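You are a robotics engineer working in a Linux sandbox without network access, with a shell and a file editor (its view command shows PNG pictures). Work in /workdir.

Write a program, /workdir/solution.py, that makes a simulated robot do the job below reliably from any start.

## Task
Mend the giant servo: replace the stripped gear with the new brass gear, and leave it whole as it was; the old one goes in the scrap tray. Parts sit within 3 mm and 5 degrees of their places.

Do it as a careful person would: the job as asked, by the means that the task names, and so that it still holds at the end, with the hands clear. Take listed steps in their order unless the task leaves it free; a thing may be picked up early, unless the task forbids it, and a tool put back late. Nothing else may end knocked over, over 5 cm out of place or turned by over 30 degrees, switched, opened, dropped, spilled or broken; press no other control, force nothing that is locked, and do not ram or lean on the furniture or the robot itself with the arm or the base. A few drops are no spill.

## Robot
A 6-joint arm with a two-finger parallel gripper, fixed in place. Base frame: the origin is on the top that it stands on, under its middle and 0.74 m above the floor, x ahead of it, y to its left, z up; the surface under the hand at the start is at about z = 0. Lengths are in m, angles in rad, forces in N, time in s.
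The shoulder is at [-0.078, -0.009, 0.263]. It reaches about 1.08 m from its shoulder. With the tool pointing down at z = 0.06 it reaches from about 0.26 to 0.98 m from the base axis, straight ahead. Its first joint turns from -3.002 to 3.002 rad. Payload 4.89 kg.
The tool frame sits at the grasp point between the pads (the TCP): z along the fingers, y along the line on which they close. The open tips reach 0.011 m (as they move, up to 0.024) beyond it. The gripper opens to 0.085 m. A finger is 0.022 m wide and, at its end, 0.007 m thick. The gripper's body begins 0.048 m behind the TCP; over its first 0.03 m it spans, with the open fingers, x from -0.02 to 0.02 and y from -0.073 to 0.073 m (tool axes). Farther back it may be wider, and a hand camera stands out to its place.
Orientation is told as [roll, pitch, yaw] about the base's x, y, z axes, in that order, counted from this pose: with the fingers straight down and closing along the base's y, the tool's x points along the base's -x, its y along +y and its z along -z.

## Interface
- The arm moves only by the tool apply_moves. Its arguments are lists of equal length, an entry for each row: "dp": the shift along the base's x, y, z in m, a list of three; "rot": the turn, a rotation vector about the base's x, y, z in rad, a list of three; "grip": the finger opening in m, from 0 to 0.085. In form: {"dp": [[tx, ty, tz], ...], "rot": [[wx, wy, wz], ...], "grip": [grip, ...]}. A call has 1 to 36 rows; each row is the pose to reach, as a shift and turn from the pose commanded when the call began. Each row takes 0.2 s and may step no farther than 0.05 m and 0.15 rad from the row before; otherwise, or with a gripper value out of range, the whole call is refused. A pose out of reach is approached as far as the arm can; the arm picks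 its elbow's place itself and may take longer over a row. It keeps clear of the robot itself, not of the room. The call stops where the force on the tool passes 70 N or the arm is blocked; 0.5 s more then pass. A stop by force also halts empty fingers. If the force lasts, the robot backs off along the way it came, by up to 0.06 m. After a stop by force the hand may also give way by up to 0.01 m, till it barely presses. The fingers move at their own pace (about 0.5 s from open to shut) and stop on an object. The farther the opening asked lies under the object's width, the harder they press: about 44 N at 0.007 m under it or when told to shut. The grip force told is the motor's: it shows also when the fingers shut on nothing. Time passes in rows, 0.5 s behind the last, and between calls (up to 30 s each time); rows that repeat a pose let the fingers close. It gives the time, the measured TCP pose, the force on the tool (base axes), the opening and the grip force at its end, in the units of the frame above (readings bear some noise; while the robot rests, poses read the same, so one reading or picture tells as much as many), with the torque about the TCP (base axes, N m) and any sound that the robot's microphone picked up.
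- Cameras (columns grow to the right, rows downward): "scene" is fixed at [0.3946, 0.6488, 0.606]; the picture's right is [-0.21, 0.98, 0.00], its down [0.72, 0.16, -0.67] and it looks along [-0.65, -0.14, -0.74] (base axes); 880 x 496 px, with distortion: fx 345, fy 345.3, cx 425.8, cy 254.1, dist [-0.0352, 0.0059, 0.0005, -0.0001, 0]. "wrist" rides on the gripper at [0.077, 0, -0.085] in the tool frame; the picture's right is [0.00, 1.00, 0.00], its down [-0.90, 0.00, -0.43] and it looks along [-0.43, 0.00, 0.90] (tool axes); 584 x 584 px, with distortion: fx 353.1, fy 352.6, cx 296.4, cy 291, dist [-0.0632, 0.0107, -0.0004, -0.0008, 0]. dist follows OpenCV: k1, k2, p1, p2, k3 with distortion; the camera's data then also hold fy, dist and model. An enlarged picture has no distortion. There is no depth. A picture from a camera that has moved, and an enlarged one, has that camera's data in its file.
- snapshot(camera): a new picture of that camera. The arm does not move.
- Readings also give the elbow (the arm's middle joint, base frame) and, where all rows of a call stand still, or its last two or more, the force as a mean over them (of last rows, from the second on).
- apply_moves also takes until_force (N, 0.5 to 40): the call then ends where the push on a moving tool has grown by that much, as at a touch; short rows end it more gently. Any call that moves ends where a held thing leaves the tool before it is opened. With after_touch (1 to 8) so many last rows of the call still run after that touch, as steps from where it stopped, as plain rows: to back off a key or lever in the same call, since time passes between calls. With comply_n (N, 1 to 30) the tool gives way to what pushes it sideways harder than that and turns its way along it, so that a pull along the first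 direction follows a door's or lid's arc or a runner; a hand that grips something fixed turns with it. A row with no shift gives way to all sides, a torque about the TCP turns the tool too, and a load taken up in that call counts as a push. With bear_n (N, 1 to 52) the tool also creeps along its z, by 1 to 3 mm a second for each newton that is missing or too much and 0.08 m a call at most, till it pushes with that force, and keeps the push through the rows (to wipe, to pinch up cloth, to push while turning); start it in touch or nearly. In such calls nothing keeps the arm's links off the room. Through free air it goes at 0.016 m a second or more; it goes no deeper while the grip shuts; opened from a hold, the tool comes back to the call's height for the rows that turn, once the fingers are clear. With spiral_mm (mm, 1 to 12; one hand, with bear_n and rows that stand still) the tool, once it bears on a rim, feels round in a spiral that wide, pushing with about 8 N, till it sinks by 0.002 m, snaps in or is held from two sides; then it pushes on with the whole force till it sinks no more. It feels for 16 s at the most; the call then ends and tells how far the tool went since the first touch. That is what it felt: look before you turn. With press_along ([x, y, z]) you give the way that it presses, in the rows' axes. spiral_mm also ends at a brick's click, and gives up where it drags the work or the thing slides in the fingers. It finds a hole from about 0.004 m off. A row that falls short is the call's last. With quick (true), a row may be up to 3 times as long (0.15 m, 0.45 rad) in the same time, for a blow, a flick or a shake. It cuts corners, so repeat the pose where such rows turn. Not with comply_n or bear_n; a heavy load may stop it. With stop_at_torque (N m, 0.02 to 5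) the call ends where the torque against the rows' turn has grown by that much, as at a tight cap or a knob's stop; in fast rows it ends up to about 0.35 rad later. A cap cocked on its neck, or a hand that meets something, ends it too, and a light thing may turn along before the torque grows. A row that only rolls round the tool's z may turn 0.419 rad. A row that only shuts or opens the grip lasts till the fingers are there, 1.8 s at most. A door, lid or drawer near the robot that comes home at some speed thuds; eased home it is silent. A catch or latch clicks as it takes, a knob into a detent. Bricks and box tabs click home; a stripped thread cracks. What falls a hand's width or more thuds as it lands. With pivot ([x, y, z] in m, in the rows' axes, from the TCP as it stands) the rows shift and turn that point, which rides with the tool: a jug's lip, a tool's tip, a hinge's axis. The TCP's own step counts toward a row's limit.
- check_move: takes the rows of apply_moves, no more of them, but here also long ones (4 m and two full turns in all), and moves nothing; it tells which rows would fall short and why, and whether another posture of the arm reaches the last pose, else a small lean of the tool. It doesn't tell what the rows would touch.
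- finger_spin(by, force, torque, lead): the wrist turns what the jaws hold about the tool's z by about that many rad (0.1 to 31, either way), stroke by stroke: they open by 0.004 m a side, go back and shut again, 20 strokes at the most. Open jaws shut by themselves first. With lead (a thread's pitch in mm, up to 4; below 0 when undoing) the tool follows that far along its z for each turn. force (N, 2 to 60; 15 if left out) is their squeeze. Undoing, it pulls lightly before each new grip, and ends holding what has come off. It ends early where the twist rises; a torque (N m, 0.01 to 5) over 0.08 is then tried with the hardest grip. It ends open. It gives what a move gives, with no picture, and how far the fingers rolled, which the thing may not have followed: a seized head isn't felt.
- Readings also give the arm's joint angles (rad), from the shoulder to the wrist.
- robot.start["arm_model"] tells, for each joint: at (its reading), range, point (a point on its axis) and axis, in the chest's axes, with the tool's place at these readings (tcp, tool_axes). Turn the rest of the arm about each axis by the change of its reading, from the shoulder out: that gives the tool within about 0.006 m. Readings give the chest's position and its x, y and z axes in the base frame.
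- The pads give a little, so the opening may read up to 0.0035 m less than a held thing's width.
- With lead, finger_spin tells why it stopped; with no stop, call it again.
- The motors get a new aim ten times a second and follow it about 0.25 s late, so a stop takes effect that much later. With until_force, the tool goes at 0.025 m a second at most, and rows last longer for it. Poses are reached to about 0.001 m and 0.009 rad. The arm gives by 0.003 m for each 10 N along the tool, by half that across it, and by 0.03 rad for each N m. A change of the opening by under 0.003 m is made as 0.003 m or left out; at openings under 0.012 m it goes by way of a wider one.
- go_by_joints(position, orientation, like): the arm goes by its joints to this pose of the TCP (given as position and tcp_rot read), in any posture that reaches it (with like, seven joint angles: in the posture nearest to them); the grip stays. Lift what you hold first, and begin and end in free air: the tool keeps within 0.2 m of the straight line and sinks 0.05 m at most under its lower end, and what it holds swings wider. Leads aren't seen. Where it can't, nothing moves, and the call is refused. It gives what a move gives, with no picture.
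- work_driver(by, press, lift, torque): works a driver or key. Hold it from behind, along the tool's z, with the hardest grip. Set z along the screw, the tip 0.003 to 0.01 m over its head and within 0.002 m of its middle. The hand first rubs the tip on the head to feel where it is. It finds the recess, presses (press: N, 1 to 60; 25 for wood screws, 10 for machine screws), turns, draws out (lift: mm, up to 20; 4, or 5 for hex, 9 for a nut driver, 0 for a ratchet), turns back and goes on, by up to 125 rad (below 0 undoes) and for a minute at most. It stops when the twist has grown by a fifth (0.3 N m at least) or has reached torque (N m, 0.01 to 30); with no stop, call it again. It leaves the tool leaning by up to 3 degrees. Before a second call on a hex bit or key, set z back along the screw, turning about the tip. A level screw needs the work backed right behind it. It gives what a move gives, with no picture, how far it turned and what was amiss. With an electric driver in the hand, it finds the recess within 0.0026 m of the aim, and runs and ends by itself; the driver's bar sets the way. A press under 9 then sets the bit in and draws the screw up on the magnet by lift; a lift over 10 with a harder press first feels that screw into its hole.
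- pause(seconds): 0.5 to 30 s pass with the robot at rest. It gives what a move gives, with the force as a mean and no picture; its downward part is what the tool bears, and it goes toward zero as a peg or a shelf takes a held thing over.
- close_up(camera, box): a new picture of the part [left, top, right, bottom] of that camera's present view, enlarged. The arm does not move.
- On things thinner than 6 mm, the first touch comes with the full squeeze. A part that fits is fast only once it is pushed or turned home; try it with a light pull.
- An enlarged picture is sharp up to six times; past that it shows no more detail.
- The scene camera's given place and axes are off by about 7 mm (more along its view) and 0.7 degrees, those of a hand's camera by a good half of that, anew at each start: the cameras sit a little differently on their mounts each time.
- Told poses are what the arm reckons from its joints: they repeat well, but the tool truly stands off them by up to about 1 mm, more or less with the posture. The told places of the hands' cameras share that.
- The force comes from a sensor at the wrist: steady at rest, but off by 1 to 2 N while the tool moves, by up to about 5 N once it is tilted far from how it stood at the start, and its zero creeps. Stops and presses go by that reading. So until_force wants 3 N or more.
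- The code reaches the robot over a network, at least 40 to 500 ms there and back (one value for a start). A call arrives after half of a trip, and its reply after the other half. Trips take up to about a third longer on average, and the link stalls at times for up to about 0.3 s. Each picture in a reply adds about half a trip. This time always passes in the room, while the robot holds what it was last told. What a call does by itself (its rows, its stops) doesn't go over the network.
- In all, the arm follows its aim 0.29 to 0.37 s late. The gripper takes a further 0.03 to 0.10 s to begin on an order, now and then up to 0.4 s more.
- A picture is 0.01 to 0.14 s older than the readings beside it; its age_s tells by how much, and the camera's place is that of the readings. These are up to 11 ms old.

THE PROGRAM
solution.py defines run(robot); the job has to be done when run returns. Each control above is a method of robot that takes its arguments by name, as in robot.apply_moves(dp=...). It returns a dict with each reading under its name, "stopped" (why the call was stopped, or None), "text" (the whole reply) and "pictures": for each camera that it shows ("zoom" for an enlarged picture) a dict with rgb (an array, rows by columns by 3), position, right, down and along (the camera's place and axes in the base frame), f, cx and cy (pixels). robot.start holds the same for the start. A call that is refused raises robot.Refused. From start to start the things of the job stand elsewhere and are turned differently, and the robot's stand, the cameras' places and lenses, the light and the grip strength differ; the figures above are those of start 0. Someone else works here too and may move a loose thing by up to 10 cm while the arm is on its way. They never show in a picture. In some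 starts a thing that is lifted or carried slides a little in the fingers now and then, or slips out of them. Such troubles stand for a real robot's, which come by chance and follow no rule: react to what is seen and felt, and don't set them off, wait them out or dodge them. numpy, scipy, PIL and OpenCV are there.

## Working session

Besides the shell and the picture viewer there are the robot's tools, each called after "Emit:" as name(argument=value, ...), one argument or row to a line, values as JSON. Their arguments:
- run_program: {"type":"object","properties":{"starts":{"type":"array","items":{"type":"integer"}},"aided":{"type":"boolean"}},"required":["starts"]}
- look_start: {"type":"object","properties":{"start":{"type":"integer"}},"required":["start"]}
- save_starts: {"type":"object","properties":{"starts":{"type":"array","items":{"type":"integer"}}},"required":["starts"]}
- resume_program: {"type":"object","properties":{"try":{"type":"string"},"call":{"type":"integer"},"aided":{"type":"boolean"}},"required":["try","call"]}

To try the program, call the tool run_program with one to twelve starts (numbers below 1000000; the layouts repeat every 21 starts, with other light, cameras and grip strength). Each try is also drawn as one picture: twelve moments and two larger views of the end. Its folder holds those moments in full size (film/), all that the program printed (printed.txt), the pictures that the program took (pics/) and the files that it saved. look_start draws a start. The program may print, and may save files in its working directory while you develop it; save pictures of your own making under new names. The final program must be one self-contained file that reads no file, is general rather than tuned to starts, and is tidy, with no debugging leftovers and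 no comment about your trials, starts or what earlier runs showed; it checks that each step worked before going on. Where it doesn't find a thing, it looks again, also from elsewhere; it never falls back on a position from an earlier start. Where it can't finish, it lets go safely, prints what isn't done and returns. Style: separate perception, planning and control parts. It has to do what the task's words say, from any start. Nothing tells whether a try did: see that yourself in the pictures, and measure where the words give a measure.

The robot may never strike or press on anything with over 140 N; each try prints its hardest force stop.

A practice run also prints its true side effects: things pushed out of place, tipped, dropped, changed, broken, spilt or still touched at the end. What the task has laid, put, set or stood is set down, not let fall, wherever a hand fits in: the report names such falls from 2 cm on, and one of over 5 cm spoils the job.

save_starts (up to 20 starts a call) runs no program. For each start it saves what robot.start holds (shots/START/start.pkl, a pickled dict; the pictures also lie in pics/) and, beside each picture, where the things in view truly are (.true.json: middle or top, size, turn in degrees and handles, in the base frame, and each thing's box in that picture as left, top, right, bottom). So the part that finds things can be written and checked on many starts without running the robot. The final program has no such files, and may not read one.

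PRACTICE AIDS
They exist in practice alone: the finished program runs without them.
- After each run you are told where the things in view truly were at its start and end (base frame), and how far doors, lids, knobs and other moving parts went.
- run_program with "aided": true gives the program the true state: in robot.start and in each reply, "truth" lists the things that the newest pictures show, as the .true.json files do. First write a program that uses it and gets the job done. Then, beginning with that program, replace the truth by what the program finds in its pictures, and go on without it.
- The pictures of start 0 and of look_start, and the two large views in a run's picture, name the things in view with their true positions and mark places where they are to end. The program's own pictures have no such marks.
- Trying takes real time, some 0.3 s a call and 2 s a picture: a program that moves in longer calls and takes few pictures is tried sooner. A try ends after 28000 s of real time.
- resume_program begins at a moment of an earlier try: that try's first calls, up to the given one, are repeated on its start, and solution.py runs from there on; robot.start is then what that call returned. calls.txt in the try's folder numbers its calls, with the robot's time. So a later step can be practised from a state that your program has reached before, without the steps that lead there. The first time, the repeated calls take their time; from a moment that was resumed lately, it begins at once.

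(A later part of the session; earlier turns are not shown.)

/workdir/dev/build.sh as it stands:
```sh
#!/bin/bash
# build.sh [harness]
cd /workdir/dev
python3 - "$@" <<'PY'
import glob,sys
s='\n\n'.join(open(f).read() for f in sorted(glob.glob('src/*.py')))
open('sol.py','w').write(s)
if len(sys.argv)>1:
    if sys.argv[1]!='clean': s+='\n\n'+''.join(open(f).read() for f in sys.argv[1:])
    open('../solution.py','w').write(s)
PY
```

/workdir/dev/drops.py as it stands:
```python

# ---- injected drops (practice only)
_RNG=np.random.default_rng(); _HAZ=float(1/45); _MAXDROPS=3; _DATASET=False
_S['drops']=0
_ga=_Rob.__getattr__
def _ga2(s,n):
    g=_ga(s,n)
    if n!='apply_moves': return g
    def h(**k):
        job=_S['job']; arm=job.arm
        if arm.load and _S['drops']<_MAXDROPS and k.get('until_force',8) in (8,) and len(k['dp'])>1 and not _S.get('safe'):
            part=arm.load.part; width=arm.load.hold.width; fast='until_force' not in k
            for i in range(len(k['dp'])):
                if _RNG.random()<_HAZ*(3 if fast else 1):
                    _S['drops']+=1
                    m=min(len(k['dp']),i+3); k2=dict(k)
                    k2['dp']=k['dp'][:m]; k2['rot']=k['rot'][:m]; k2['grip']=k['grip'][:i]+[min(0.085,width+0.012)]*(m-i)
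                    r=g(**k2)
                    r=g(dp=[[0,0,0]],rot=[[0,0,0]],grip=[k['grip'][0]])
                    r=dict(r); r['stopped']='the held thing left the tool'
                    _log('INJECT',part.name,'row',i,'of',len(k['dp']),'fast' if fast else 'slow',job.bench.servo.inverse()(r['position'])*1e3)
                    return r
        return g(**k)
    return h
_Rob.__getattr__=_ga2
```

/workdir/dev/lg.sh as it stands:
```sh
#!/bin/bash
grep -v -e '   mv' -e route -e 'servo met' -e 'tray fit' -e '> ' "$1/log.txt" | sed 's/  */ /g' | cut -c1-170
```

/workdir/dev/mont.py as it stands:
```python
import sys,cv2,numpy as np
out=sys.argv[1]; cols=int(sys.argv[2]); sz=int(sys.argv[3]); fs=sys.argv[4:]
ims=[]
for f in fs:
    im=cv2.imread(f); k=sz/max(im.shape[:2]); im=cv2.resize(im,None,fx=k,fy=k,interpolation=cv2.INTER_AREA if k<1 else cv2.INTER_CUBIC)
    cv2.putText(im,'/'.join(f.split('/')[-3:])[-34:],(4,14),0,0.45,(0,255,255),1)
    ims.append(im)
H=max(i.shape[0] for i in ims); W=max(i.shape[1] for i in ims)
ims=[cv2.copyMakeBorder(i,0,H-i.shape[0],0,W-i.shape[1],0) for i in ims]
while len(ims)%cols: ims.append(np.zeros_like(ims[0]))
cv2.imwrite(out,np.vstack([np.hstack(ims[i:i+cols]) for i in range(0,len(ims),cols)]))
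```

Emit:
run_program(
  starts=[107,113,114,115,116,117,118,119],
  aided=true,
)

```text
start 107: the program ran to its end; ended at 355 s after 255 calls; force stops 0; side effects: none; picture: runs/021_start107/film.png
truly, at the start (base frame, m): new brass gear middle [0.777, -0.653, -0.054], turned 177.0 degrees; gear cover middle [0.693, -0.57, 0.003], turned -90.0 degrees; horn disc middle [0.693, -0.593, 0.021], turned -90.0 degrees; scrap tray top [0.595, -0.714, -0.056], turned -127.0 degrees
truly, at the end (base frame, m): gear cover middle [0.693, -0.57, 0.003], turned -90.0 degrees; horn disc middle [0.693, -0.593, 0.021], turned -90.0 degrees; stripped gear middle [0.596, -0.712, -0.05], turned -90.0 degrees; scrap tray top [0.595, -0.714, -0.056], turned -127.0 degrees; scrap tray middle [0.595, -0.714, -0.049], turned -127.0 degrees; servo leaflet middle [0.969, -0.61, 0.073], turned -103.0 degrees; rover aerial middle [0.745, -0.877, -0.016], turned -90.0 degrees; aerial block middle [0.745, -0.877, -0.053], turned -90.0 degrees; rover receiver middle [0.673, -0.883, -0.052], turned -100.0 degrees; rover wheel middle [0.69, -0.955, -0.028], turned 113.0 degrees
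The servo is mended and the stripped gear is in the scrap tray.
t 354.8 pics 61 cpu 36

start 113: the program ran to its end; ended at 307 s after 226 calls; force stops 0; side effects: none; picture: runs/021_start113/film.png
truly, at the start (base frame, m): new brass gear middle [0.479, -0.499, -0.054], turned 3.0 degrees; gear cover middle [0.593, -0.57, 0.003], turned -90.0 degrees; horn disc middle [0.593, -0.593, 0.021], turned -90.0 degrees; scrap tray top [0.676, -0.642, -0.056], turned 62.0 degrees
truly, at the end (base frame, m): gear cover middle [0.593, -0.57, 0.003], turned -90.0 degrees; horn disc middle [0.593, -0.593, 0.021], turned -91.0 degrees; stripped gear middle [0.677, -0.641, -0.05], turned -90.0 degrees; scrap tray top [0.676, -0.642, -0.056], turned 62.0 degrees; scrap tray middle [0.676, -0.642, -0.049], turned 62.0 degrees; servo leaflet middle [0.91, -0.696, 0.073], turned -105.0 degrees; rover aerial middle [0.645, -0.877, -0.016], turned -90.0 degrees; aerial block middle [0.645, -0.877, -0.053], turned -90.0 degrees; rover receiver middle [0.573, -0.883, -0.052], turned -100.0 degrees; rover wheel middle [0.59, -0.955, -0.028], turned 113.0 degrees
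The servo is mended and the stripped gear is in the scrap tray.
t 306.8 pics 54 cpu 35

start 114: the program ran to its end; ended at 280 s after 213 calls; force stops 0; side effects: none; picture: runs/021_start114/film.png
truly, at the start (base frame, m): new brass gear middle [0.605, -0.707, -0.054], turned -79.0 degrees; gear cover middle [0.693, -0.57, 0.003], turned -90.0 degrees; horn disc middle [0.693, -0.593, 0.021], turned -90.0 degrees; scrap tray top [0.762, -0.741, -0.056], turned 3.0 degrees
truly, at the end (base frame, m): gear cover middle [0.693, -0.57, 0.003], turned -90.0 degrees; horn disc middle [0.693, -0.593, 0.021], turned -90.0 degrees; stripped gear middle [0.758, -0.73, -0.05], turned -91.0 degrees; scrap tray top [0.762, -0.742, -0.056], turned 3.0 degrees; scrap tray middle [0.762, -0.742, -0.049], turned 3.0 degrees; servo leaflet middle [0.966, -0.517, 0.073], turned -98.0 degrees; rover aerial middle [0.745, -0.877, -0.016], turned -90.0 degrees; aerial block middle [0.745, -0.877, -0.053], turned -90.0 degrees; rover receiver middle [0.673, -0.883, -0.052], turned -100.0 degrees; rover wheel middle [0.69, -0.955, -0.028], turned 113.0 degrees
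The servo is mended and the stripped gear is in the scrap tray.
t 280.1 pics 49 cpu 27

start 115: the program ran to its end; ended at 295 s after 229 calls; force stops 0; side effects: none; picture: runs/021_start115/film.png
truly, at the start (base frame, m): new brass gear middle [0.749, -0.604, -0.054], turned -45.0 degrees; gear cover middle [0.693, -0.57, 0.003], turned -90.0 degrees; horn disc middle [0.693, -0.593, 0.021], turned -90.0 degrees; scrap tray top [0.771, -0.74, -0.056], turned -36.0 degrees
truly, at the end (base frame, m): gear cover middle [0.693, -0.57, 0.003], turned -90.0 degrees; horn disc middle [0.693, -0.593, 0.021], turned -91.0 degrees; stripped gear middle [0.748, -0.723, -0.05], turned -33.0 degrees; scrap tray top [0.771, -0.74, -0.056], turned -36.0 degrees; scrap tray middle [0.771, -0.74, -0.049], turned -36.0 degrees; servo leaflet middle [0.999, -0.577, 0.073], turned -94.0 degrees; rover aerial middle [0.745, -0.877, -0.016], turned -90.0 degrees; aerial block middle [0.745, -0.877, -0.053], turned -90.0 degrees; rover receiver middle [0.673, -0.883, -0.052], turned -100.0 degrees; rover wheel middle [0.69, -0.955, -0.028], turned 113.0 degrees
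The servo is mended and the stripped gear is in the scrap tray.
t 294.8 pics 54 cpu 32

start 116: the program ran to its end; ended at 365 s after 228 calls; force stops 0; side effects: none; picture: runs/021_start116/film.png
truly, at the start (base frame, m): new brass gear middle [0.289, 0.606, 0.006], turned 160.0 degrees; gear cover middle [0.257, 0.52, 0.063], turned 90.0 degrees; horn disc middle [0.257, 0.543, 0.081], turned 90.0 degrees; scrap tray top [0.259, 0.701, 0.004], turned 107.0 degrees; servo leaflet middle [-0.014, 0.539, 0.133], turned 111.0 degrees
truly, at the end (base frame, m): gear cover middle [0.257, 0.52, 0.063], turned 90.0 degrees; horn disc middle [0.257, 0.543, 0.081], turned 90.0 degrees; stripped gear middle [0.259, 0.701, 0.01], turned 90.0 degrees; scrap tray top [0.259, 0.701, 0.004], turned 107.0 degrees; scrap tray middle [0.259, 0.701, 0.011], turned 107.0 degrees; servo leaflet middle [-0.014, 0.539, 0.133], turned 111.0 degrees; rover aerial middle [0.205, 0.827, 0.044], turned 90.0 degrees; aerial block middle [0.205, 0.827, 0.007], turned 90.0 degrees; rover receiver middle [0.277, 0.833, 0.008], turned 80.0 degrees; rover wheel middle [0.26, 0.905, 0.032], turned -67.0 degrees
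Trying again, since the gear cover slipped out of the fingers.
The servo is mended and the stripped gear is in the scrap tray.
t 364.8 pics 55 cpu 44

start 117: the program ran to its end; ended at 291 s after 226 calls; force stops 0; side effects: none; picture: runs/021_start117/film.png
truly, at the start (base frame, m): new brass gear middle [0.558, -0.696, -0.054], turned 59.0 degrees; gear cover middle [0.693, -0.57, 0.003], turned -90.0 degrees; horn disc middle [0.693, -0.593, 0.021], turned -90.0 degrees; scrap tray top [0.753, -0.691, -0.056], turned -19.0 degrees
truly, at the end (base frame, m): gear cover middle [0.693, -0.57, 0.003], turned -90.0 degrees; horn disc middle [0.693, -0.593, 0.021], turned -89.0 degrees; stripped gear middle [0.744, -0.675, -0.05], turned -89.0 degrees; scrap tray top [0.753, -0.691, -0.056], turned -19.0 degrees; scrap tray middle [0.753, -0.691, -0.049], turned -19.0 degrees; servo leaflet middle [0.999, -0.561, 0.073], turned -81.0 degrees; rover aerial middle [0.745, -0.877, -0.016], turned -90.0 degrees; aerial block middle [0.745, -0.877, -0.053], turned -90.0 degrees; rover receiver middle [0.673, -0.883, -0.052], turned -100.0 degrees; rover wheel middle [0.69, -0.955, -0.028], turned 113.0 degrees
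The servo is mended and the stripped gear is in the scrap tray.
t 290.8 pics 54 cpu 32

start 118: the program ran to its end; ended at 398 s after 228 calls; force stops 0; side effects: none; picture: runs/021_start118/film.png
truly, at the start (base frame, m): new brass gear middle [0.156, 0.663, 0.006], turned -54.0 degrees; gear cover middle [0.257, 0.52, 0.063], turned 90.0 degrees; horn disc middle [0.257, 0.543, 0.081], turned 90.0 degrees; scrap tray top [0.33, 0.699, 0.004], turned 156.0 degrees; servo leaflet middle [-0.009, 0.438, 0.133], turned 99.0 degrees; scrap tray middle [0.33, 0.699, 0.011], turned 156.0 degrees
truly, at the end (base frame, m): gear cover middle [0.257, 0.52, 0.063], turned 90.0 degrees; horn disc middle [0.257, 0.543, 0.081], turned 92.0 degrees; stripped gear middle [0.331, 0.699, 0.01], turned 65.0 degrees; scrap tray top [0.33, 0.699, 0.004], turned 156.0 degrees; scrap tray middle [0.33, 0.699, 0.011], turned 156.0 degrees; servo leaflet middle [-0.009, 0.438, 0.133], turned 99.0 degrees; rover aerial middle [0.205, 0.827, 0.044], turned 90.0 degrees; aerial block middle [0.205, 0.827, 0.007], turned 90.0 degrees; rover receiver middle [0.277, 0.833, 0.008], turned 80.0 degrees; rover wheel middle [0.26, 0.905, 0.032], turned -67.0 degrees
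The servo is mended and the stripped gear is in the scrap tray.
t 398.2 pics 55 cpu 30

start 119: the program ran to its end; ended at 324 s after 211 calls; force stops 0; side effects: none; picture: runs/021_start119/film.png
truly, at the start (base frame, m): new brass gear middle [0.501, -0.804, -0.054], turned -103.0 degrees; gear cover middle [0.543, -0.62, 0.003], turned -90.0 degrees; horn disc middle [0.543, -0.643, 0.021], turned -90.0 degrees; scrap tray top [0.648, -0.691, -0.056], turned 31.0 degrees
truly, at the end (base frame, m): gear cover middle [0.543, -0.62, 0.003], turned -90.0 degrees; horn disc middle [0.543, -0.643, 0.021], turned -90.0 degrees; stripped gear middle [0.648, -0.691, -0.05], turned -90.0 degrees; scrap tray top [0.648, -0.691, -0.056], turned 31.0 degrees; scrap tray middle [0.648, -0.691, -0.049], turned 31.0 degrees; servo leaflet middle [0.852, -0.634, 0.073], turned -97.0 degrees; rover aerial middle [0.595, -0.927, -0.016], turned -90.0 degrees; aerial block middle [0.595, -0.927, -0.053], turned -90.0 degrees; rover receiver middle [0.523, -0.933, -0.052], turned -100.0 degrees; rover wheel middle [0.54, -1.005, -0.028], turned 113.0 degrees
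The servo is mended and the stripped gear is in the scrap tray.
t 324.4 pics 48 cpu 28
```

```bash
cd /workdir/dev; rm -rf src_v2; cp -r src src_v2; ./build.sh harness.py drops.py
```

```text
(no output)
```

Emit:
run_program(
  starts=[0,3,5,6,8,9],
  aided=true,
)

```text
start 0: the program ran to its end; ended at 1443 s after 1141 calls; force stops 0; side effects: none; picture: runs/022_start0/film.png
truly, at the start (base frame, m): new brass gear middle [0.311, 0.573, 0.006], turned -136.0 degrees; gear cover middle [0.257, 0.52, 0.063], turned 90.0 degrees; horn disc middle [0.257, 0.543, 0.081], turned 90.0 degrees; scrap tray top [0.269, 0.705, 0.004], turned 106.0 degrees; servo leaflet middle [-0.062, 0.534, 0.133], turned 102.0 degrees
truly, at the end (base frame, m): new brass gear middle [0.257, 0.525, 0.063], turned -54.0 degrees; output gear middle [0.257, 0.543, 0.067], turned 90.0 degrees; gear cover middle [0.158, 0.39, 0.011], turned -90.0 degrees; horn disc middle [0.192, 0.529, 0.006], turned 78.0 degrees; stripped gear middle [0.269, 0.704, 0.01], turned 90.0 degrees; scrap tray top [0.269, 0.705, 0.004], turned 106.0 degrees; scrap tray middle [0.269, 0.705, 0.011], turned 106.0 degrees; servo leaflet middle [-0.062, 0.534, 0.133], turned 102.0 degrees; rover aerial middle [0.205, 0.827, 0.044], turned 90.0 degrees; aerial block middle [0.205, 0.827, 0.007], turned 90.0 degrees; rover receiver middle [0.277, 0.833, 0.008], turned 80.0 degrees; rover wheel middle [0.26, 0.905, 0.032], turned -67.0 degrees
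Trying again, since the horn disc slipped out of the fingers.
Trying again, since the gear cover slipped out of the fingers.
Trying again, since the output gear slipped out of the fingers.
Trying again, since the gear cover does not stay where it was seen.
Trying again, since the gear cover does not stay where it was seen.
Trying again, since the gear cover does not stay where it was seen.
Trying again, since the gear cover sits askew in the fingers.
Trying again, since the gear cover cannot be stood upright.
Trying again, since the gear cover cannot be stood upright.
Stopped, since the gear cover cannot be stood upright. Not done: put back the gear cover; put back the horn disc; see that the stripped gear is still in the tray.
t 1443.0 pics 259 cpu 204

start 3: the program ran to its end; ended at 756 s after 364 calls; force stops 0; side effects: none; picture: runs/022_start3/film.png
truly, at the start (base frame, m): new brass gear middle [0.702, -0.487, -0.054], turned 63.0 degrees; gear cover middle [0.693, -0.57, 0.003], turned -90.0 degrees; horn disc middle [0.693, -0.593, 0.021], turned -90.0 degrees; scrap tray top [0.654, -0.735, -0.056], turned -122.0 degrees
truly, at the end (base frame, m): new brass gear middle [0.693, -0.575, 0.003], turned 61.0 degrees; output gear middle [0.582, -0.742, -0.047], turned -155.0 degrees; gear cover middle [0.564, -0.568, -0.049], turned -90.0 degrees; horn disc middle [0.617, -0.595, -0.054], turned -61.0 degrees; stripped gear middle [0.643, -0.729, -0.05], turned -67.0 degrees; scrap tray top [0.653, -0.737, -0.056], turned -122.0 degrees; scrap tray middle [0.653, -0.737, -0.049], turned -122.0 degrees; servo leaflet middle [1.001, -0.541, 0.073], turned -85.0 degrees; rover aerial middle [0.745, -0.877, -0.016],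 turned -90.0 degrees; aerial block middle [0.745, -0.877, -0.053], turned -90.0 degrees; rover receiver middle [0.673, -0.883, -0.052], turned -100.0 degrees; rover wheel middle [0.69, -0.955, -0.028], turned 113.0 degrees
Trying again, since the horn disc slipped out of the fingers.
Trying again, since the gear cover slipped out of the fingers.
Trying again, since the output gear slipped out of the fingers.
Trying again, since the fingers did not get hold of the output gear.
Trying again, since the fingers did not get hold of the output gear.
Trying again, since the fingers did not get hold of the output gear.
Trying again, since the fingers did not get hold of the output gear.
Trying again, since the fingers did not get hold of the output gear.
Trying again, since the fingers did not get hold of the output gear.
Stopped, since the fingers did not get hold of the output gear. Not done: put back the output gear; put back the gear cover; put back the horn disc; see that the stripped gear is still in the tray.
t 756.2 pics 86 cpu 169

start 5: the program ran to its end; ended at 436 s after 262 calls; force stops 0; side effects: servo gear worn was dropped, not set down; picture: runs/022_start5/film.png
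truly, at the start (base frame, m): new brass gear middle [0.593, -0.29, 0.006], turned -19.0 degrees; gear cover middle [0.52, -0.157, 0.063], turned 0.0 degrees; horn disc middle [0.543, -0.157, 0.081], turned 0.0 degrees; scrap tray top [0.634, -0.17, 0.004], turned -98.0 degrees; servo leaflet middle [0.587, 0.074, 0.133], turned 0.0 degrees; rover aerial middle [0.827, -0.105, 0.044], turned 0.0 degrees; scrap tray middle [0.634, -0.17, 0.011], turned -98.0 degrees; aerial block middle [0.827, -0.105, 0.007], turned 0.0 degrees
truly, at the end (base frame, m): gear cover middle [0.52, -0.157, 0.063], turned 1.0 degrees; horn disc middle [0.543, -0.157, 0.081], turned 1.0 degrees; stripped gear middle [0.633, -0.169, 0.01], turned 11.0 degrees; scrap tray top [0.634, -0.17, 0.004], turned -98.0 degrees; scrap tray middle [0.634, -0.17, 0.011], turned -98.0 degrees; servo leaflet middle [0.587, 0.074, 0.133], turned 0.0 degrees; rover aerial middle [0.827, -0.105, 0.044], turned 0.0 degrees; aerial block middle [0.827, -0.105, 0.007], turned 0.0 degrees; rover receiver middle [0.833, -0.177, 0.008], turned -10.0 degrees; rover wheel middle [0.905, -0.16, 0.032], turned -157.0 degrees
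Trying again, since the gear cover slipped out of the fingers.
Trying again, since the output gear slipped out of the fingers.
Trying again, since the stripped gear slipped out of the fingers.
The servo is mended and the stripped gear is in the scrap tray.
t 435.5 pics 60 cpu 73

start 6: the program ran to its end; ended at 1320 s after 612 calls; force stops 0; side effects: none; picture: runs/022_start6/film.png
truly, at the start (base frame, m): new brass gear middle [0.698, -0.472, -0.054], turned 41.0 degrees; gear cover middle [0.693, -0.57, 0.003], turned -90.0 degrees; horn disc middle [0.693, -0.593, 0.021], turned -90.0 degrees; scrap tray top [0.572, -0.713, -0.056], turned -75.0 degrees
truly, at the end (base frame, m): new brass gear middle [0.698, -0.472, -0.054], turned 41.0 degrees; gear cover middle [0.693, -0.57, 0.003], turned -90.0 degrees; horn disc middle [0.681, -0.593, 0.021], turned -92.0 degrees; scrap tray top [0.572, -0.713, -0.056], turned -75.0 degrees; servo leaflet middle [0.911, -0.452, 0.073], turned -105.0 degrees; scrap tray middle [0.572, -0.713, -0.049], turned -75.0 degrees; rover aerial middle [0.745, -0.877, -0.016], turned -90.0 degrees; aerial block middle [0.745, -0.877, -0.053], turned -90.0 degrees; rover receiver middle [0.673, -0.883, -0.052], turned -100.0 degrees; rover wheel middle [0.69, -0.955, -0.028], turned 113.0 degrees
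Trying again, since the horn disc slipped out of the fingers.
Stopped, since the horn disc is not to be seen. Not done: take off the horn disc; take off the gear cover; take out the output gear; put the stripped gear in the scrap tray; fit the brass gear; put back the output gear; put back the gear cover; put back the horn disc; see that the stripped gear is still in the tray.
t 1320.2 pics 185 cpu 483

start 8: the program ran to its end; ended at 394 s after 269 calls; force stops 0; side effects: none; picture: runs/022_start8/film.png
truly, at the start (base frame, m): new brass gear middle [0.479, -0.499, -0.054], turned 3.0 degrees; gear cover middle [0.593, -0.57, 0.003], turned -90.0 degrees; horn disc middle [0.593, -0.593, 0.021], turned -90.0 degrees; scrap tray top [0.676, -0.642, -0.056], turned 62.0 degrees
truly, at the end (base frame, m): gear cover middle [0.593, -0.57, 0.003], turned -90.0 degrees; horn disc middle [0.593, -0.593, 0.021], turned 178.0 degrees; stripped gear middle [0.675, -0.641, -0.05], turned -90.0 degrees; scrap tray top [0.676, -0.642, -0.056], turned 62.0 degrees; scrap tray middle [0.676, -0.642, -0.049], turned 62.0 degrees; servo leaflet middle [0.91, -0.696, 0.073], turned -105.0 degrees; rover aerial middle [0.645, -0.877, -0.016], turned -90.0 degrees; aerial block middle [0.645, -0.877, -0.053], turned -90.0 degrees; rover receiver middle [0.573, -0.883, -0.052], turned -100.0 degrees; rover wheel middle [0.59, -0.955, -0.028], turned 113.0 degrees
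Trying again, since the horn disc slipped out of the fingers.
Trying again, since the horn disc slipped out of the fingers.
Trying again, since the gear cover slipped out of the fingers.
The servo is mended and the stripped gear is in the scrap tray.
t 394.0 pics 62 cpu 69

start 9: the program ran to its end; ended at 342 s after 242 calls; force stops 0; side effects: none; picture: runs/022_start9/film.png
truly, at the start (base frame, m): new brass gear middle [0.605, -0.707, -0.054], turned -79.0 degrees; gear cover middle [0.693, -0.57, 0.003], turned -90.0 degrees; horn disc middle [0.693, -0.593, 0.021], turned -90.0 degrees; scrap tray top [0.762, -0.741, -0.056], turned 3.0 degrees
truly, at the end (base frame, m): gear cover middle [0.693, -0.57, 0.003], turned -90.0 degrees; horn disc middle [0.693, -0.593, 0.021], turned -90.0 degrees; stripped gear middle [0.749, -0.73, -0.05], turned -59.0 degrees; scrap tray top [0.763, -0.741, -0.056], turned 3.0 degrees; scrap tray middle [0.763, -0.741, -0.049], turned 3.0 degrees; servo leaflet middle [0.966, -0.517, 0.073], turned -98.0 degrees; rover aerial middle [0.745, -0.877, -0.016], turned -90.0 degrees; aerial block middle [0.745, -0.877, -0.053], turned -90.0 degrees; rover receiver middle [0.673, -0.883, -0.052], turned -100.0 degrees; rover wheel middle [0.69, -0.955, -0.028], turned 113.0 degrees
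Trying again, since the horn disc slipped out of the fingers.
Trying again, since the gear cover slipped out of the fingers.
Trying again, since the output gear slipped out of the fingers.
The servo is mended and the stripped gear is in the scrap tray.
t 341.5 pics 56 cpu 63
```

```bash
cd /workdir; L(){ dev/lg.sh runs/022_start$1 | grep -v -e 'met 0\.[012]' -e CHECK| cut -c1-165; }; echo == 0; L 0 | grep -A9 'INJECT gear cover' ; L 0 | grep -B12 -A16 -m1 'does not stay'; echo == 3;  L 3 | grep -A14 'INJECT output'; echo == 5; L 5 | grep -A10 'INJECT stripped'; echo == 6; L 6 | grep -A8 INJECT
```

```text
== 0
 95.3 INJECT gear cover row 4 of 7 fast [-15.87 119.88 134.49]
 95.3 TROUBLE the gear cover slipped out of the fingers [([0.084, 0.524, 0.011], 180)] [137.1 504.4 134.8]
 114.2 fallen 17 gear cover met 0.62 at [ 1.76 177.29 0. ] r 0.03 err [-0.12 0.69 -0.45] yaw 17.7 tilt 179.8/180 12.9s
 114.2 = choose_grip (0, 0, 0.0254) 0.0s
 132.4 rest 18 output gear met 0.71 r 0.008 shift [-0.01 0.2 -0.29] err [ 0.21 -0.04 -0.54] yaw -0.2 tilt 0.0/0 0.7s
 142.8 = choose_spot (array([-120.1 , 49.75, 0. ]), 0, 'pitch', 0, 'tilt', 0) 0.0s
 152.4 SHORT time_s: 152.4 ; position: [0.2067, 0.4005, 0.0773] ; tcp_rot: [0.007, 0.002, 1.566] ; force: [0.5, 0.3, 0.9] ; mean force: [0.44, 0.27, 0.79] ; torque: 
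 152.4 INJECT output gear row 9 of 15 slow [-119.63 50.06 76.99]
 152.4 TROUBLE the output gear slipped out of the fingers [([0.207, 0.399, 0.015], 0)] [206.7 400.5 77.3]
 173.4 fallen 23 output gear met 0.52 at [-119.92 51.11 0. ] r 0.03 err [ 0.86 1.06 -0.62] yaw -0.2 tilt 0.1/0 14.1s
 415.4 rest 56 gear cover met 0.67 r 0.02 shift [-0.09 0.26 -2.35] err [-0.02 0.24 -1.28] yaw -0.2 tilt 0.8/180 0.5s
 415.4 = choose_grip (0, 0, 0.0378) 0.1s
 423.9 rest 57 gear cover met 0.70 r 0.008 shift [-0.04 0.15 0.87] err [ 0.13 0.28 -0.41] yaw 179.6 tilt 0.8/180 0.6s
 426.9 rest 59 gear cover met 0.66 r 0.02 shift [ 0.16 -0.42 -0.77] err [-0.19 0.11 -1.18] yaw -0.3 tilt 1.3/180 0.6s
 426.9 = choose_grip (0, 0, 0.0378) 0.1s
 435.5 rest 60 gear cover met 0.71 r 0.008 shift [-0.25 0.18 0.46] err [-0.1 0.36 -0.71] yaw 179.7 tilt 0.9/180 0.7s
 438.6 rest 62 gear cover met 0.64 r 0.02 shift [ 0.36 0.18 -0.43] err [ 0.16 -0. -1.15] yaw -0.2 tilt 1.3/180 0.5s
 438.6 = choose_grip (0, 0, 0.0378) 0.1s
 446.9 rest 63 gear cover met 0.75 r 0.008 shift [-0.43 -0.06 1.39] err [-0.17 0.44 0.24] yaw 179.7 tilt 0.1/180 0.7s
 449.9 rest 65 gear cover met 0.66 r 0.02 shift [ 0.32 0.08 -2.04] err [ 0.1 0.12 -1.8 ] yaw -0.2 tilt 0.9/180 0.4s
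 449.9 = choose_grip (0, 0, 0.0378) 0.1s
 458.4 rest 66 gear cover met 0.75 r 0.008 shift [-0.28 0.15 1.96] err [0.05 0.39 0.17] yaw 179.7 tilt 0.1/180 0.6s
 458.4 TROUBLE the gear cover does not stay where it was seen [([0.428, 0.481, 0.011], 180)] [427.9 481.2 59.6]
 465.0 rest 68 gear cover met 0.71 r 0.02 shift [0.18 0.3 0.12] err [0.35 0.22 0.29] yaw -0.3 tilt 0.1/180 0.5s
 465.0 = choose_grip (0, 0, 0.0378) 0.1s
 473.3 rest 69 gear cover met 0.76 r 0.008 shift [-0.01 -0.35 -0.15] err [-0. 0.22 0.13] yaw 179.7 tilt 0.1/180 0.7s
 476.3 rest 71 gear cover met 0.64 r 0.02 shift [ 0.15 0.27 -1.55] err [ 0.47 0.07 -1.42] yaw -0.2 tilt 0.9/180 0.4s
 476.3 = choose_grip (0, 0, 0.0378) 0.1s
 484.7 rest 72 gear cover met 0.75 r 0.008 shift [-0.15 -0.23 1.77] err [0.04 0.22 0.35] yaw 179.7 tilt 0.1/180 0.6s
 487.6 rest 74 gear cover met 0.68 r 0.02 shift [ 0.16 0.07 -1.48] err [ 0.3 0.07 -1.13] yaw 179.7 tilt 0.9/180 0.4s
 487.6 = choose_grip (0, 0, 0.0378) 0.0s
 494.6 rest 75 gear cover met 0.75 r 0.008 shift [-0.32 -0.44 1.1 ] err [-0.3 0.38 -0.03] yaw -0.3 tilt 0.1/180 0.7s
 497.6 rest 77 gear cover met 0.67 r 0.02 shift [ 0.17 0.39 -1.4 ] err [ 0.27 0.2 -1.43] yaw -0.2 tilt 1.0/180 0.4s
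 497.6 = choose_grip (0, 0, 0.0378) 0.1s
 506.0 rest 78 gear cover met 0.75 r 0.008 shift [-0.1 -0.06 1.48] err [0.03 0.31 0.05] yaw 179.7 tilt 0.0/180 0.6s
 506.0 TROUBLE the gear cover does not stay where it was seen [([0.428, 0.481, 0.011], 180)] [427.7 481.6 59.5]
 512.9 rest 80 gear cover met 0.65 r 0.02 shift [-0. 0.12 -1.68] err [ 0.34 0.3 -1.63] yaw -0.2 tilt 1.0/180 0.5s
 512.9 = choose_grip (0, 0, 0.0378) 0.1s
 521.2 rest 81 gear cover met 0.76 r 0.008 shift [ 0.02 -0.14 1.75] err [0.01 0.29 0.12] yaw 179.7 tilt 0.0/180 0.6s
== 3
 165.7 INJECT output gear row 2 of 7 fast [-67.2 -89.37 135.22]
 165.7 TROUBLE the output gear slipped out of the fingers [([0.582, -0.742, -0.047], 50)] [ 603.6 -503.2 75. ]
 243.3 fallen 28 output gear met 0.47 at [ 176.09 -114.29 -0. ] r 0.03 err [-0.28 0.54 0.69] yaw 0.3 tilt 51.2/50 12.9s
 243.3 = choose_grip (0, 0, 0.0097) 0.0s
 262.8 rest 29 stripped gear met 0.68 r 0.008 shift [ 0.21 -0.2 -0.84] err [ 0.2 0.24 -1.19] yaw 0.2 tilt 0.1/0 0.6s
 277.0 held 31 stripped gear met 0.68 shift [-0.02 0.05 -0.01] turn 0.1 tilt 0.1 err [ 0.49 0.09 -1.11] yaw 0.3 tilt 5.1/5 0.3s
 277.0 = into_tray (array([ 0.48, 13.67, 34.96]), 29, 5) 0.1s
 296.2 rest 33 stripped gear met 0.79 r 0.045 shift [-9.22 7.07 -0.78] err [ 0.62 -0.11 -0.53] yaw 0.6 tilt 0.0/0 0.5s
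 301.2 rest 36 brass gear met 0.91 r 0.03 shift [-0.84 0.29 -2.51] err [ 0.77 0.45 -2.26] yaw 0.5 tilt 0.1/0 0.6s
 307.3 rest 38 brass gear met 0.89 r 0.02 shift [ 0.28 -0.05 1.5 ] err [ 0.82 0.72 -0.76] yaw 0.4 tilt 0.1/0 0.7s
 307.3 = choose_grip (0, 0, 0.0097) 0.0s
 315.9 rest 39 brass gear met 0.90 r 0.008 shift [-0.19 0.18 0.07] err [ 0.64 0.53 -0.69] yaw 0.5 tilt 0.1/0 0.6s
 331.3 held 40 brass gear met 0.81 shift [-0.14 0.09 -0.1 ] turn 1.3 tilt 0.3 err [ 0.55 -0.18 -1.29] yaw 0.2 tilt 0.3/0 0.3s
 338.1 = height_over_seat -0.7 lat [ 0.65 0.02 -0.74] 0.0s
 341.6 rest 41 brass gear met 0.88 r 0.008 shift [-0.04 -0.61 -0.48] err [ 0.6 -0.01 -0.83] yaw 0.2 tilt 0.1/0 0.5s
== 5
 207.3 INJECT stripped gear row 3 of 6 fast [112.51 -13.71 155.03]
 207.3 TROUBLE the stripped gear slipped out of the fingers [([0.615, -0.167, 0.01], 0)] [ 632. -170.1 155.6]
 225.9 fallen 28 stripped gear met 0.49 at [112.37 -13.85 3.99] r 0.05 err [-0.05 -0.43 0.11] yaw -0.2 tilt 0.1/0 15.2s
 245.4 rest 30 stripped gear met 0.80 r 0.02 shift [ 0.22 0.19 -0.44] err [ 0.17 -0.24 -0.33] yaw -0.1 tilt 0.1/0 0.6s
 245.4 = choose_grip (-10, 0, 0.0097) 0.0s
 253.7 rest 31 stripped gear met 0.78 r 0.008 shift [ 0.13 -0.06 0.16] err [ 0.3 -0.3 -0.17] yaw -0.2 tilt 0.1/0 0.5s
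 264.9 held 33 stripped gear met 0.62 shift [-0.16 0.38 -0.12] turn 1.6 tilt 0.3 err [ 0.49 -0.42 -0.84] yaw 1.1 tilt 0.4/0 0.3s
 264.9 = into_tray (array([-0.37, 0.14, 33.64]), 0, 0) 0.0s
 280.8 rest 35 stripped gear met 0.77 r 0.045 shift [-0.87 0.71 -0.39] err [-0.2 -0.24 -0.13] yaw 0.2 tilt 0.0/0 0.4s
 285.3 rest 38 brass gear met 0.74 r 0.03 shift [ 2.56 -1.47 -1.76] err [ 1.56 -0.23 -1.51] yaw -0.1 tilt 0.1/0 0.5s
 290.7 rest 40 brass gear met 0.87 r 0.02 shift [-1.03 0.26 1.28] err [ 0.52 0.03 -0.23] yaw -0.0 tilt 0.1/0 0.6s
== 6
 48.7 INJECT horn disc row 1 of 6 fast [ 15.48 -110.02 135.35]
 48.7 TROUBLE the horn disc slipped out of the fingers [([0.681, -0.593, 0.021], 18)] [ 583.2 -585.4 75. ]
 89.5 fallen 15 horn disc met 0.31 at [ 16.12 -109.97 0. ] r 0.045 err [ 47.89 -100.41 -46.3 ] yaw 15.7 tilt 73.3/18 8.6s
 112.2 fallen 18 horn disc met 0.33 at [ 96.12 -110.11 0. ] r 0.045 err [ 67.77 -125.42 -68.93] yaw 4.0 tilt 94.6/18 8.5s
 134.9 fallen 21 horn disc met 0.36 at [ 16.26 -29.97 0. ] r 0.045 err [ 35.87 6.4 -55.72] yaw 2.1 tilt 73.8/18 7.3s
 156.4 fallen 24 horn disc met 0.42 at [ 95.97 -190.11 0.01] r 0.045 err [ 66.39 -129.91 -67.96] yaw 17.8 tilt 75.1/18 7.7s
 178.3 fallen 27 horn disc met 0.33 at [ 96.26 -30.11 0. ] r 0.045 err [ 33.9 15.41 -58.65] yaw 1.7 tilt 100.5/18 8.6s
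 201.2 fallen 30 horn disc met 0.52 at [-63.74 -29.83 0. ] r 0.045 err [-67.2 12.18 -40.19] yaw -22.3 tilt 100.5/18 7.6s
 243.3 fallen 36 horn disc met 0.35 at [ 176.12 -110.26 0. ] r 0.045 err [165.25 -88.35 -59.61] yaw 5.3 tilt 106.7/18 8.2s
```

```bash
cd /workdir; L(){ dev/lg.sh runs/022_start$1 | grep -v -e 'met 0\.[012]' -e CHECK| cut -c1-165; }; L 0 | awk '$1>300 && $1<416' | grep -v -e output -e height; echo; grep -A22 -m1 '> pick output gear' <(awk '$1>340' runs/022_start3/log.txt) | grep -v -e route -e 'tray fit'| sed 's/  */ /g' | cut -c1-170; L 3 | awk '$1>340' | grep choose
```

```text
 301.9 rest 43 gear cover met 0.60 r 0.02 shift [-1.58 -1.71 0.7 ] err [-1.73 2.18 0.25] yaw -143.6 tilt 179.3/180 0.2s
 301.9 = choose_grip (134, -38, 0.0378) 0.0s
 314.3 rest 44 gear cover met 0.63 r 0.008 shift [ 1.91 2.04 -0.61] err [ 0.15 0.39 -0.36] yaw 151.3 tilt 179.7/180 0.2s
 322.9 = choose_spot (array([-180.06, 29.62, 0. ]), 0, 'pitch', 51, 'tilt', 91) 0.0s
 361.3 fallen 49 gear cover met 0.70 at [-170.54 28.72 0. ] r 0.03 err [ 0.64 1.01 -0.42] yaw 179.6 tilt 90.0/90 11.1s
 376.3 rest 51 gear cover met 0.45 r 0.02 shift [ 0.39 -0.01 0.03] err [ 0.63 0.64 -0.38] yaw 179.6 tilt 89.9/90 0.2s
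 376.3 = choose_grip (0, 53, 0.0378) 0.0s
 382.1 rest 52 gear cover met 0.90 r 0.008 shift [ 0.61 -0.84 -0.2 ] err [-0.21 0.05 -0.65] yaw 178.6 tilt 90.3/90 0.1s
 392.0 = choose_spot (array([ -39.64, -170.08, 0. ]), 0, 'pitch', -37, 'tilt', 0) 0.1s
 411.3 rest 54 gear cover met 0.77 r 0.008 shift [-0.03 0.45 -0.63] err [-0.45 0.16 1.07] yaw 179.7 tilt 0.1/180 0.8s
 415.4 rest 56 gear cover met 0.67 r 0.02 shift [-0.09 0.26 -2.35] err [-0.02 0.24 -1.28] yaw -0.2 tilt 0.8/180 0.5s
 415.4 = choose_grip (0, 0, 0.0378) 0.1s

 341.6 > pick output gear
 341.6 > locate output gear
 345.9 mv 9 [-116.61 -176.5 26.45] {} p [0.5759, -0.7512, 0.0745] F [0.2, 0.2, 0.3] gap 0.026 []
 345.9 rest 43 output gear met 0.44 r 0.02 shift [-0.44 -0.42 -0.91] err [ 0.16 -0.07 -0.09] yaw 0.3 tilt 50.6/50 0.3s
 345.9 = choose_grip (-32, -17, 0.0254) 0.1s
 351.6 mv 9 [ 7.85 12.99 0. ] {} p [0.5845, -0.7388, 0.0749] F [-1.4, 0.2, 0.1] gap 0.0412 []
 355.7 mv 15 [ 0. 0. -68.29] {'until_force': 8} p [0.5845, -0.7385, 0.0065] F [-1.2, 0.3, 0.4] gap 0.0412 []
 355.7 rest 44 output gear met 0.66 r 0.008 shift [0.31 0.25 0.11] err [-0.16 0.23 -0.04] yaw 0.6 tilt 50.8/50 0.3s
 358.1 mv 2 [0.3 0.31 0. ] {} p [0.5845, -0.7385, 0.0065] F [-1.3, 0.5, 0.5] gap 0.0412 []
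 360.5 mv 6 [ 0. 0. -29.94] {'until_force': 6} p [0.585, -0.7386, -0.0176] F [-1.4, 0.7, -0.3] gap 0.0412 ['stopped in row 6: the force on the tool changed by as much as 
 361.8 mv 1 [0. 0. 0.] {} p [0.5849, -0.7386, -0.0168] F [-1.3, 0.5, -0.1] gap 0.0412 []
 363.8 mv 5 [ 0. 0. 24.06] {'until_force': 30} p [0.585, -0.7384, 0.0074] F [-1.4, 0.4, 0.2] gap 0.0412 []
 363.8 TROUBLE the fingers did not get hold of the output gear [([0.582, -0.742, -0.047], 50)] [ 585. -738.4 7.4]
 367.6 mv 14 [ 0. 0. 68.32] {'until_force': 30} p [0.5851, -0.7382, 0.0761] F [-1.3, 0.0, 0.2] gap 0.0412 []
 367.6 > search output gear
 370.9 mv 9 [-24.62 10.32 195. ] {} p [0.5602, -0.7275, 0.2706] F [0.5, 0.5, 0.3] gap 0.0412 []
 375.8 TRUTHMOVED gear motor [0.73, -1.097, -0.05] 90.0 -> [0.67, -1.097, -0.05] 90.0 90
 345.9 = choose_grip (-32, -17, 0.0254) 0.1s
 402.4 = choose_grip (-32, -31, 0.0254) 0.1s
 462.0 = choose_grip (148, 32, 0.0254) 0.1s
 530.3 = choose_grip (-32, -3, 0.0254) 0.1s
 586.7 = choose_grip (149, 18, 0.0254) 0.1s
 652.9 = choose_grip (148, 4, 0.0254) 0.1s
 718.5 = choose_grip (149, 46, 0.0254) 0.1s
```

```bash
cd /workdir/runs; python3 /workdir/dev/mont.py /tmp/m.png 4 380 022_start3/044_rest.jpg 022_start3/042_wide.jpg 022_start3/042_map.jpg 022_start3/028_fal1.jpg 022_start0/049_fal1.jpg 022_start0/052_rest.jpg 022_start0/054_rest.jpg 022_start0/053_wide.jpg; awk '$1>382 && $1<412' 022_start0/log.txt | grep mv | sed 's/  */ /g' | cut -c1-150; grep 'stopped in\|TROUBLE' 022_start3/log.txt | awk '$1>340' | sed 's/  */ /g' | cut -c1-110
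```

```text
 382.1 mv 5 [ 0. 0. -16.88] {'until_force': 8} p [0.2279, 0.3565, 0.118] F [0.4, -2.0, 2.9] gap 0.0534 []
 383.8 mv 2 [ 0.59 -0.84 0. ] {} p [0.228, 0.3559, 0.1182] F [0.9, -2.1, 3.3] gap 0.0534 []
 387.3 mv 13 [ 0.05 -0. -61.51] {'until_force': 6} p [0.228, 0.3558, 0.0565] F [0.6, -1.6, 3.0] gap 0.0534 []
 388.9 mv 4 [ 0. -0. -6.] {'until_force': 4} p [0.2283, 0.3559, 0.0505] F [0.6, -2.0, 3.1] gap 0.0534 []
 390.1 mv 1 [0. 0. 0.] {} p [0.2283, 0.356, 0.0505] F [0.2, -1.9, 3.7] gap 0.0378 []
 392.0 mv 5 [0. 0. 8.] {'until_force': 30} p [0.2279, 0.3556, 0.0584] F [0.1, -1.6, 2.2] gap 0.0378 []
 395.8 mv 12 [199.11 188.87 76.39] {} p [0.4277, 0.5442, 0.1354] F [1.0, -0.1, 0.4] gap 0.0378 []
 399.2 mv 8 [ -0.16 -75.22 0. ] {} p [0.4271, 0.4693, 0.1353] F [2.5, 2.1, -1.9] gap 0.0378 []
 403.2 mv 16 [ 0. 0. -73.55] {'until_force': 8} p [0.4272, 0.4688, 0.0619] F [2.6, 1.7, -0.6] gap 0.0378 []
 404.3 mv 1 [0. 0. 0.] {} p [0.4272, 0.4688, 0.062] F [2.3, 1.5, -0.8] gap 0.0378 []
 406.3 mv 6 [ 0. 0. -29.] {'until_force': 5} p [0.4274, 0.4689, 0.0327] F [2.5, 2.4, -0.8] gap 0.0378 []
 407.9 mv 6 [ 0. 0. -11.] {'until_force': 3} p [0.4278, 0.4691, 0.0281] F [2.5, 1.8, 0.7] gap 0.0378 ['stopped in row 5: the force on the tool changed
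 409.2 mv 1 [0. 0. 0.] {} p [0.4265, 0.4686, 0.028] F [2.5, 1.7, -0.1] gap 0.0534 []
 411.3 mv 6 [ 0. 0. 36.53] {} p [0.4273, 0.4689, 0.0645] F [2.0, 2.2, -1.4] gap 0.0534 []
 360.5 mv 6 [ 0. 0. -29.94] {'until_force': 6} p [0.585, -0.7386, -0.0176] F [-1.4, 0.7, -0.3] gap 0.0412 ['st
 363.8 TROUBLE the fingers did not get hold of the output gear [([0.582, -0.742, -0.047], 50)] [ 585. -738.4 7
 419.1 mv 3 [ 0. 0. -6.] {'until_force': 4} p [0.5873, -0.7339, -0.0238] F [-2.4, 1.7, 1.5] gap 0.0412 ['stopp
 422.8 TROUBLE the fingers did not get hold of the output gear [([0.582, -0.742, -0.047], 50)] [ 587.3 -734.5 
 483.8 mv 3 [ 0. 0. -6.] {'until_force': 4} p [0.588, -0.7337, -0.0246] F [-2.7, 1.7, 1.4] gap 0.0412 ['stoppe
 487.5 TROUBLE the fingers did not get hold of the output gear [([0.582, -0.742, -0.047], 50)] [ 587.4 -733.7 
 545.3 mv 6 [ 0. 0. -27.77] {'until_force': 6} p [0.5825, -0.7431, -0.0165] F [0.2, -0.1, 0.7] gap 0.0412 ['st
 548.6 TROUBLE the fingers did not get hold of the output gear [([0.582, -0.742, -0.047], 50)] [ 582.6 -742.8 
 606.5 mv 7 [ 0. 0. -30.07] {'until_force': 6} p [0.5854, -0.7386, -0.0203] F [-1.7, 1.3, 2.2] gap 0.0412 ['st
 610.0 TROUBLE the fingers did not get hold of the output gear [([0.582, -0.742, -0.047], 50)] [ 584.8 -737.1 
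 671.8 mv 6 [ 0. 0. -28.33] {'until_force': 6} p [0.5828, -0.7414, -0.0171] F [-1.0, -0.3, 1.7] gap 0.0412 ['s
 675.2 TROUBLE the fingers did not get hold of the output gear [([0.582, -0.742, -0.047], 50)] [ 582.9 -741.7 
 740.5 mv 3 [ 0. 0. -6.] {'until_force': 4} p [0.5893, -0.7308, -0.0314] F [-3.4, 1.6, 0.0] gap 0.0412 ['stopp
 744.4 TROUBLE the fingers did not get hold of the output gear [([0.582, -0.742, -0.047], 50)] [ 589. -730.4 5
```

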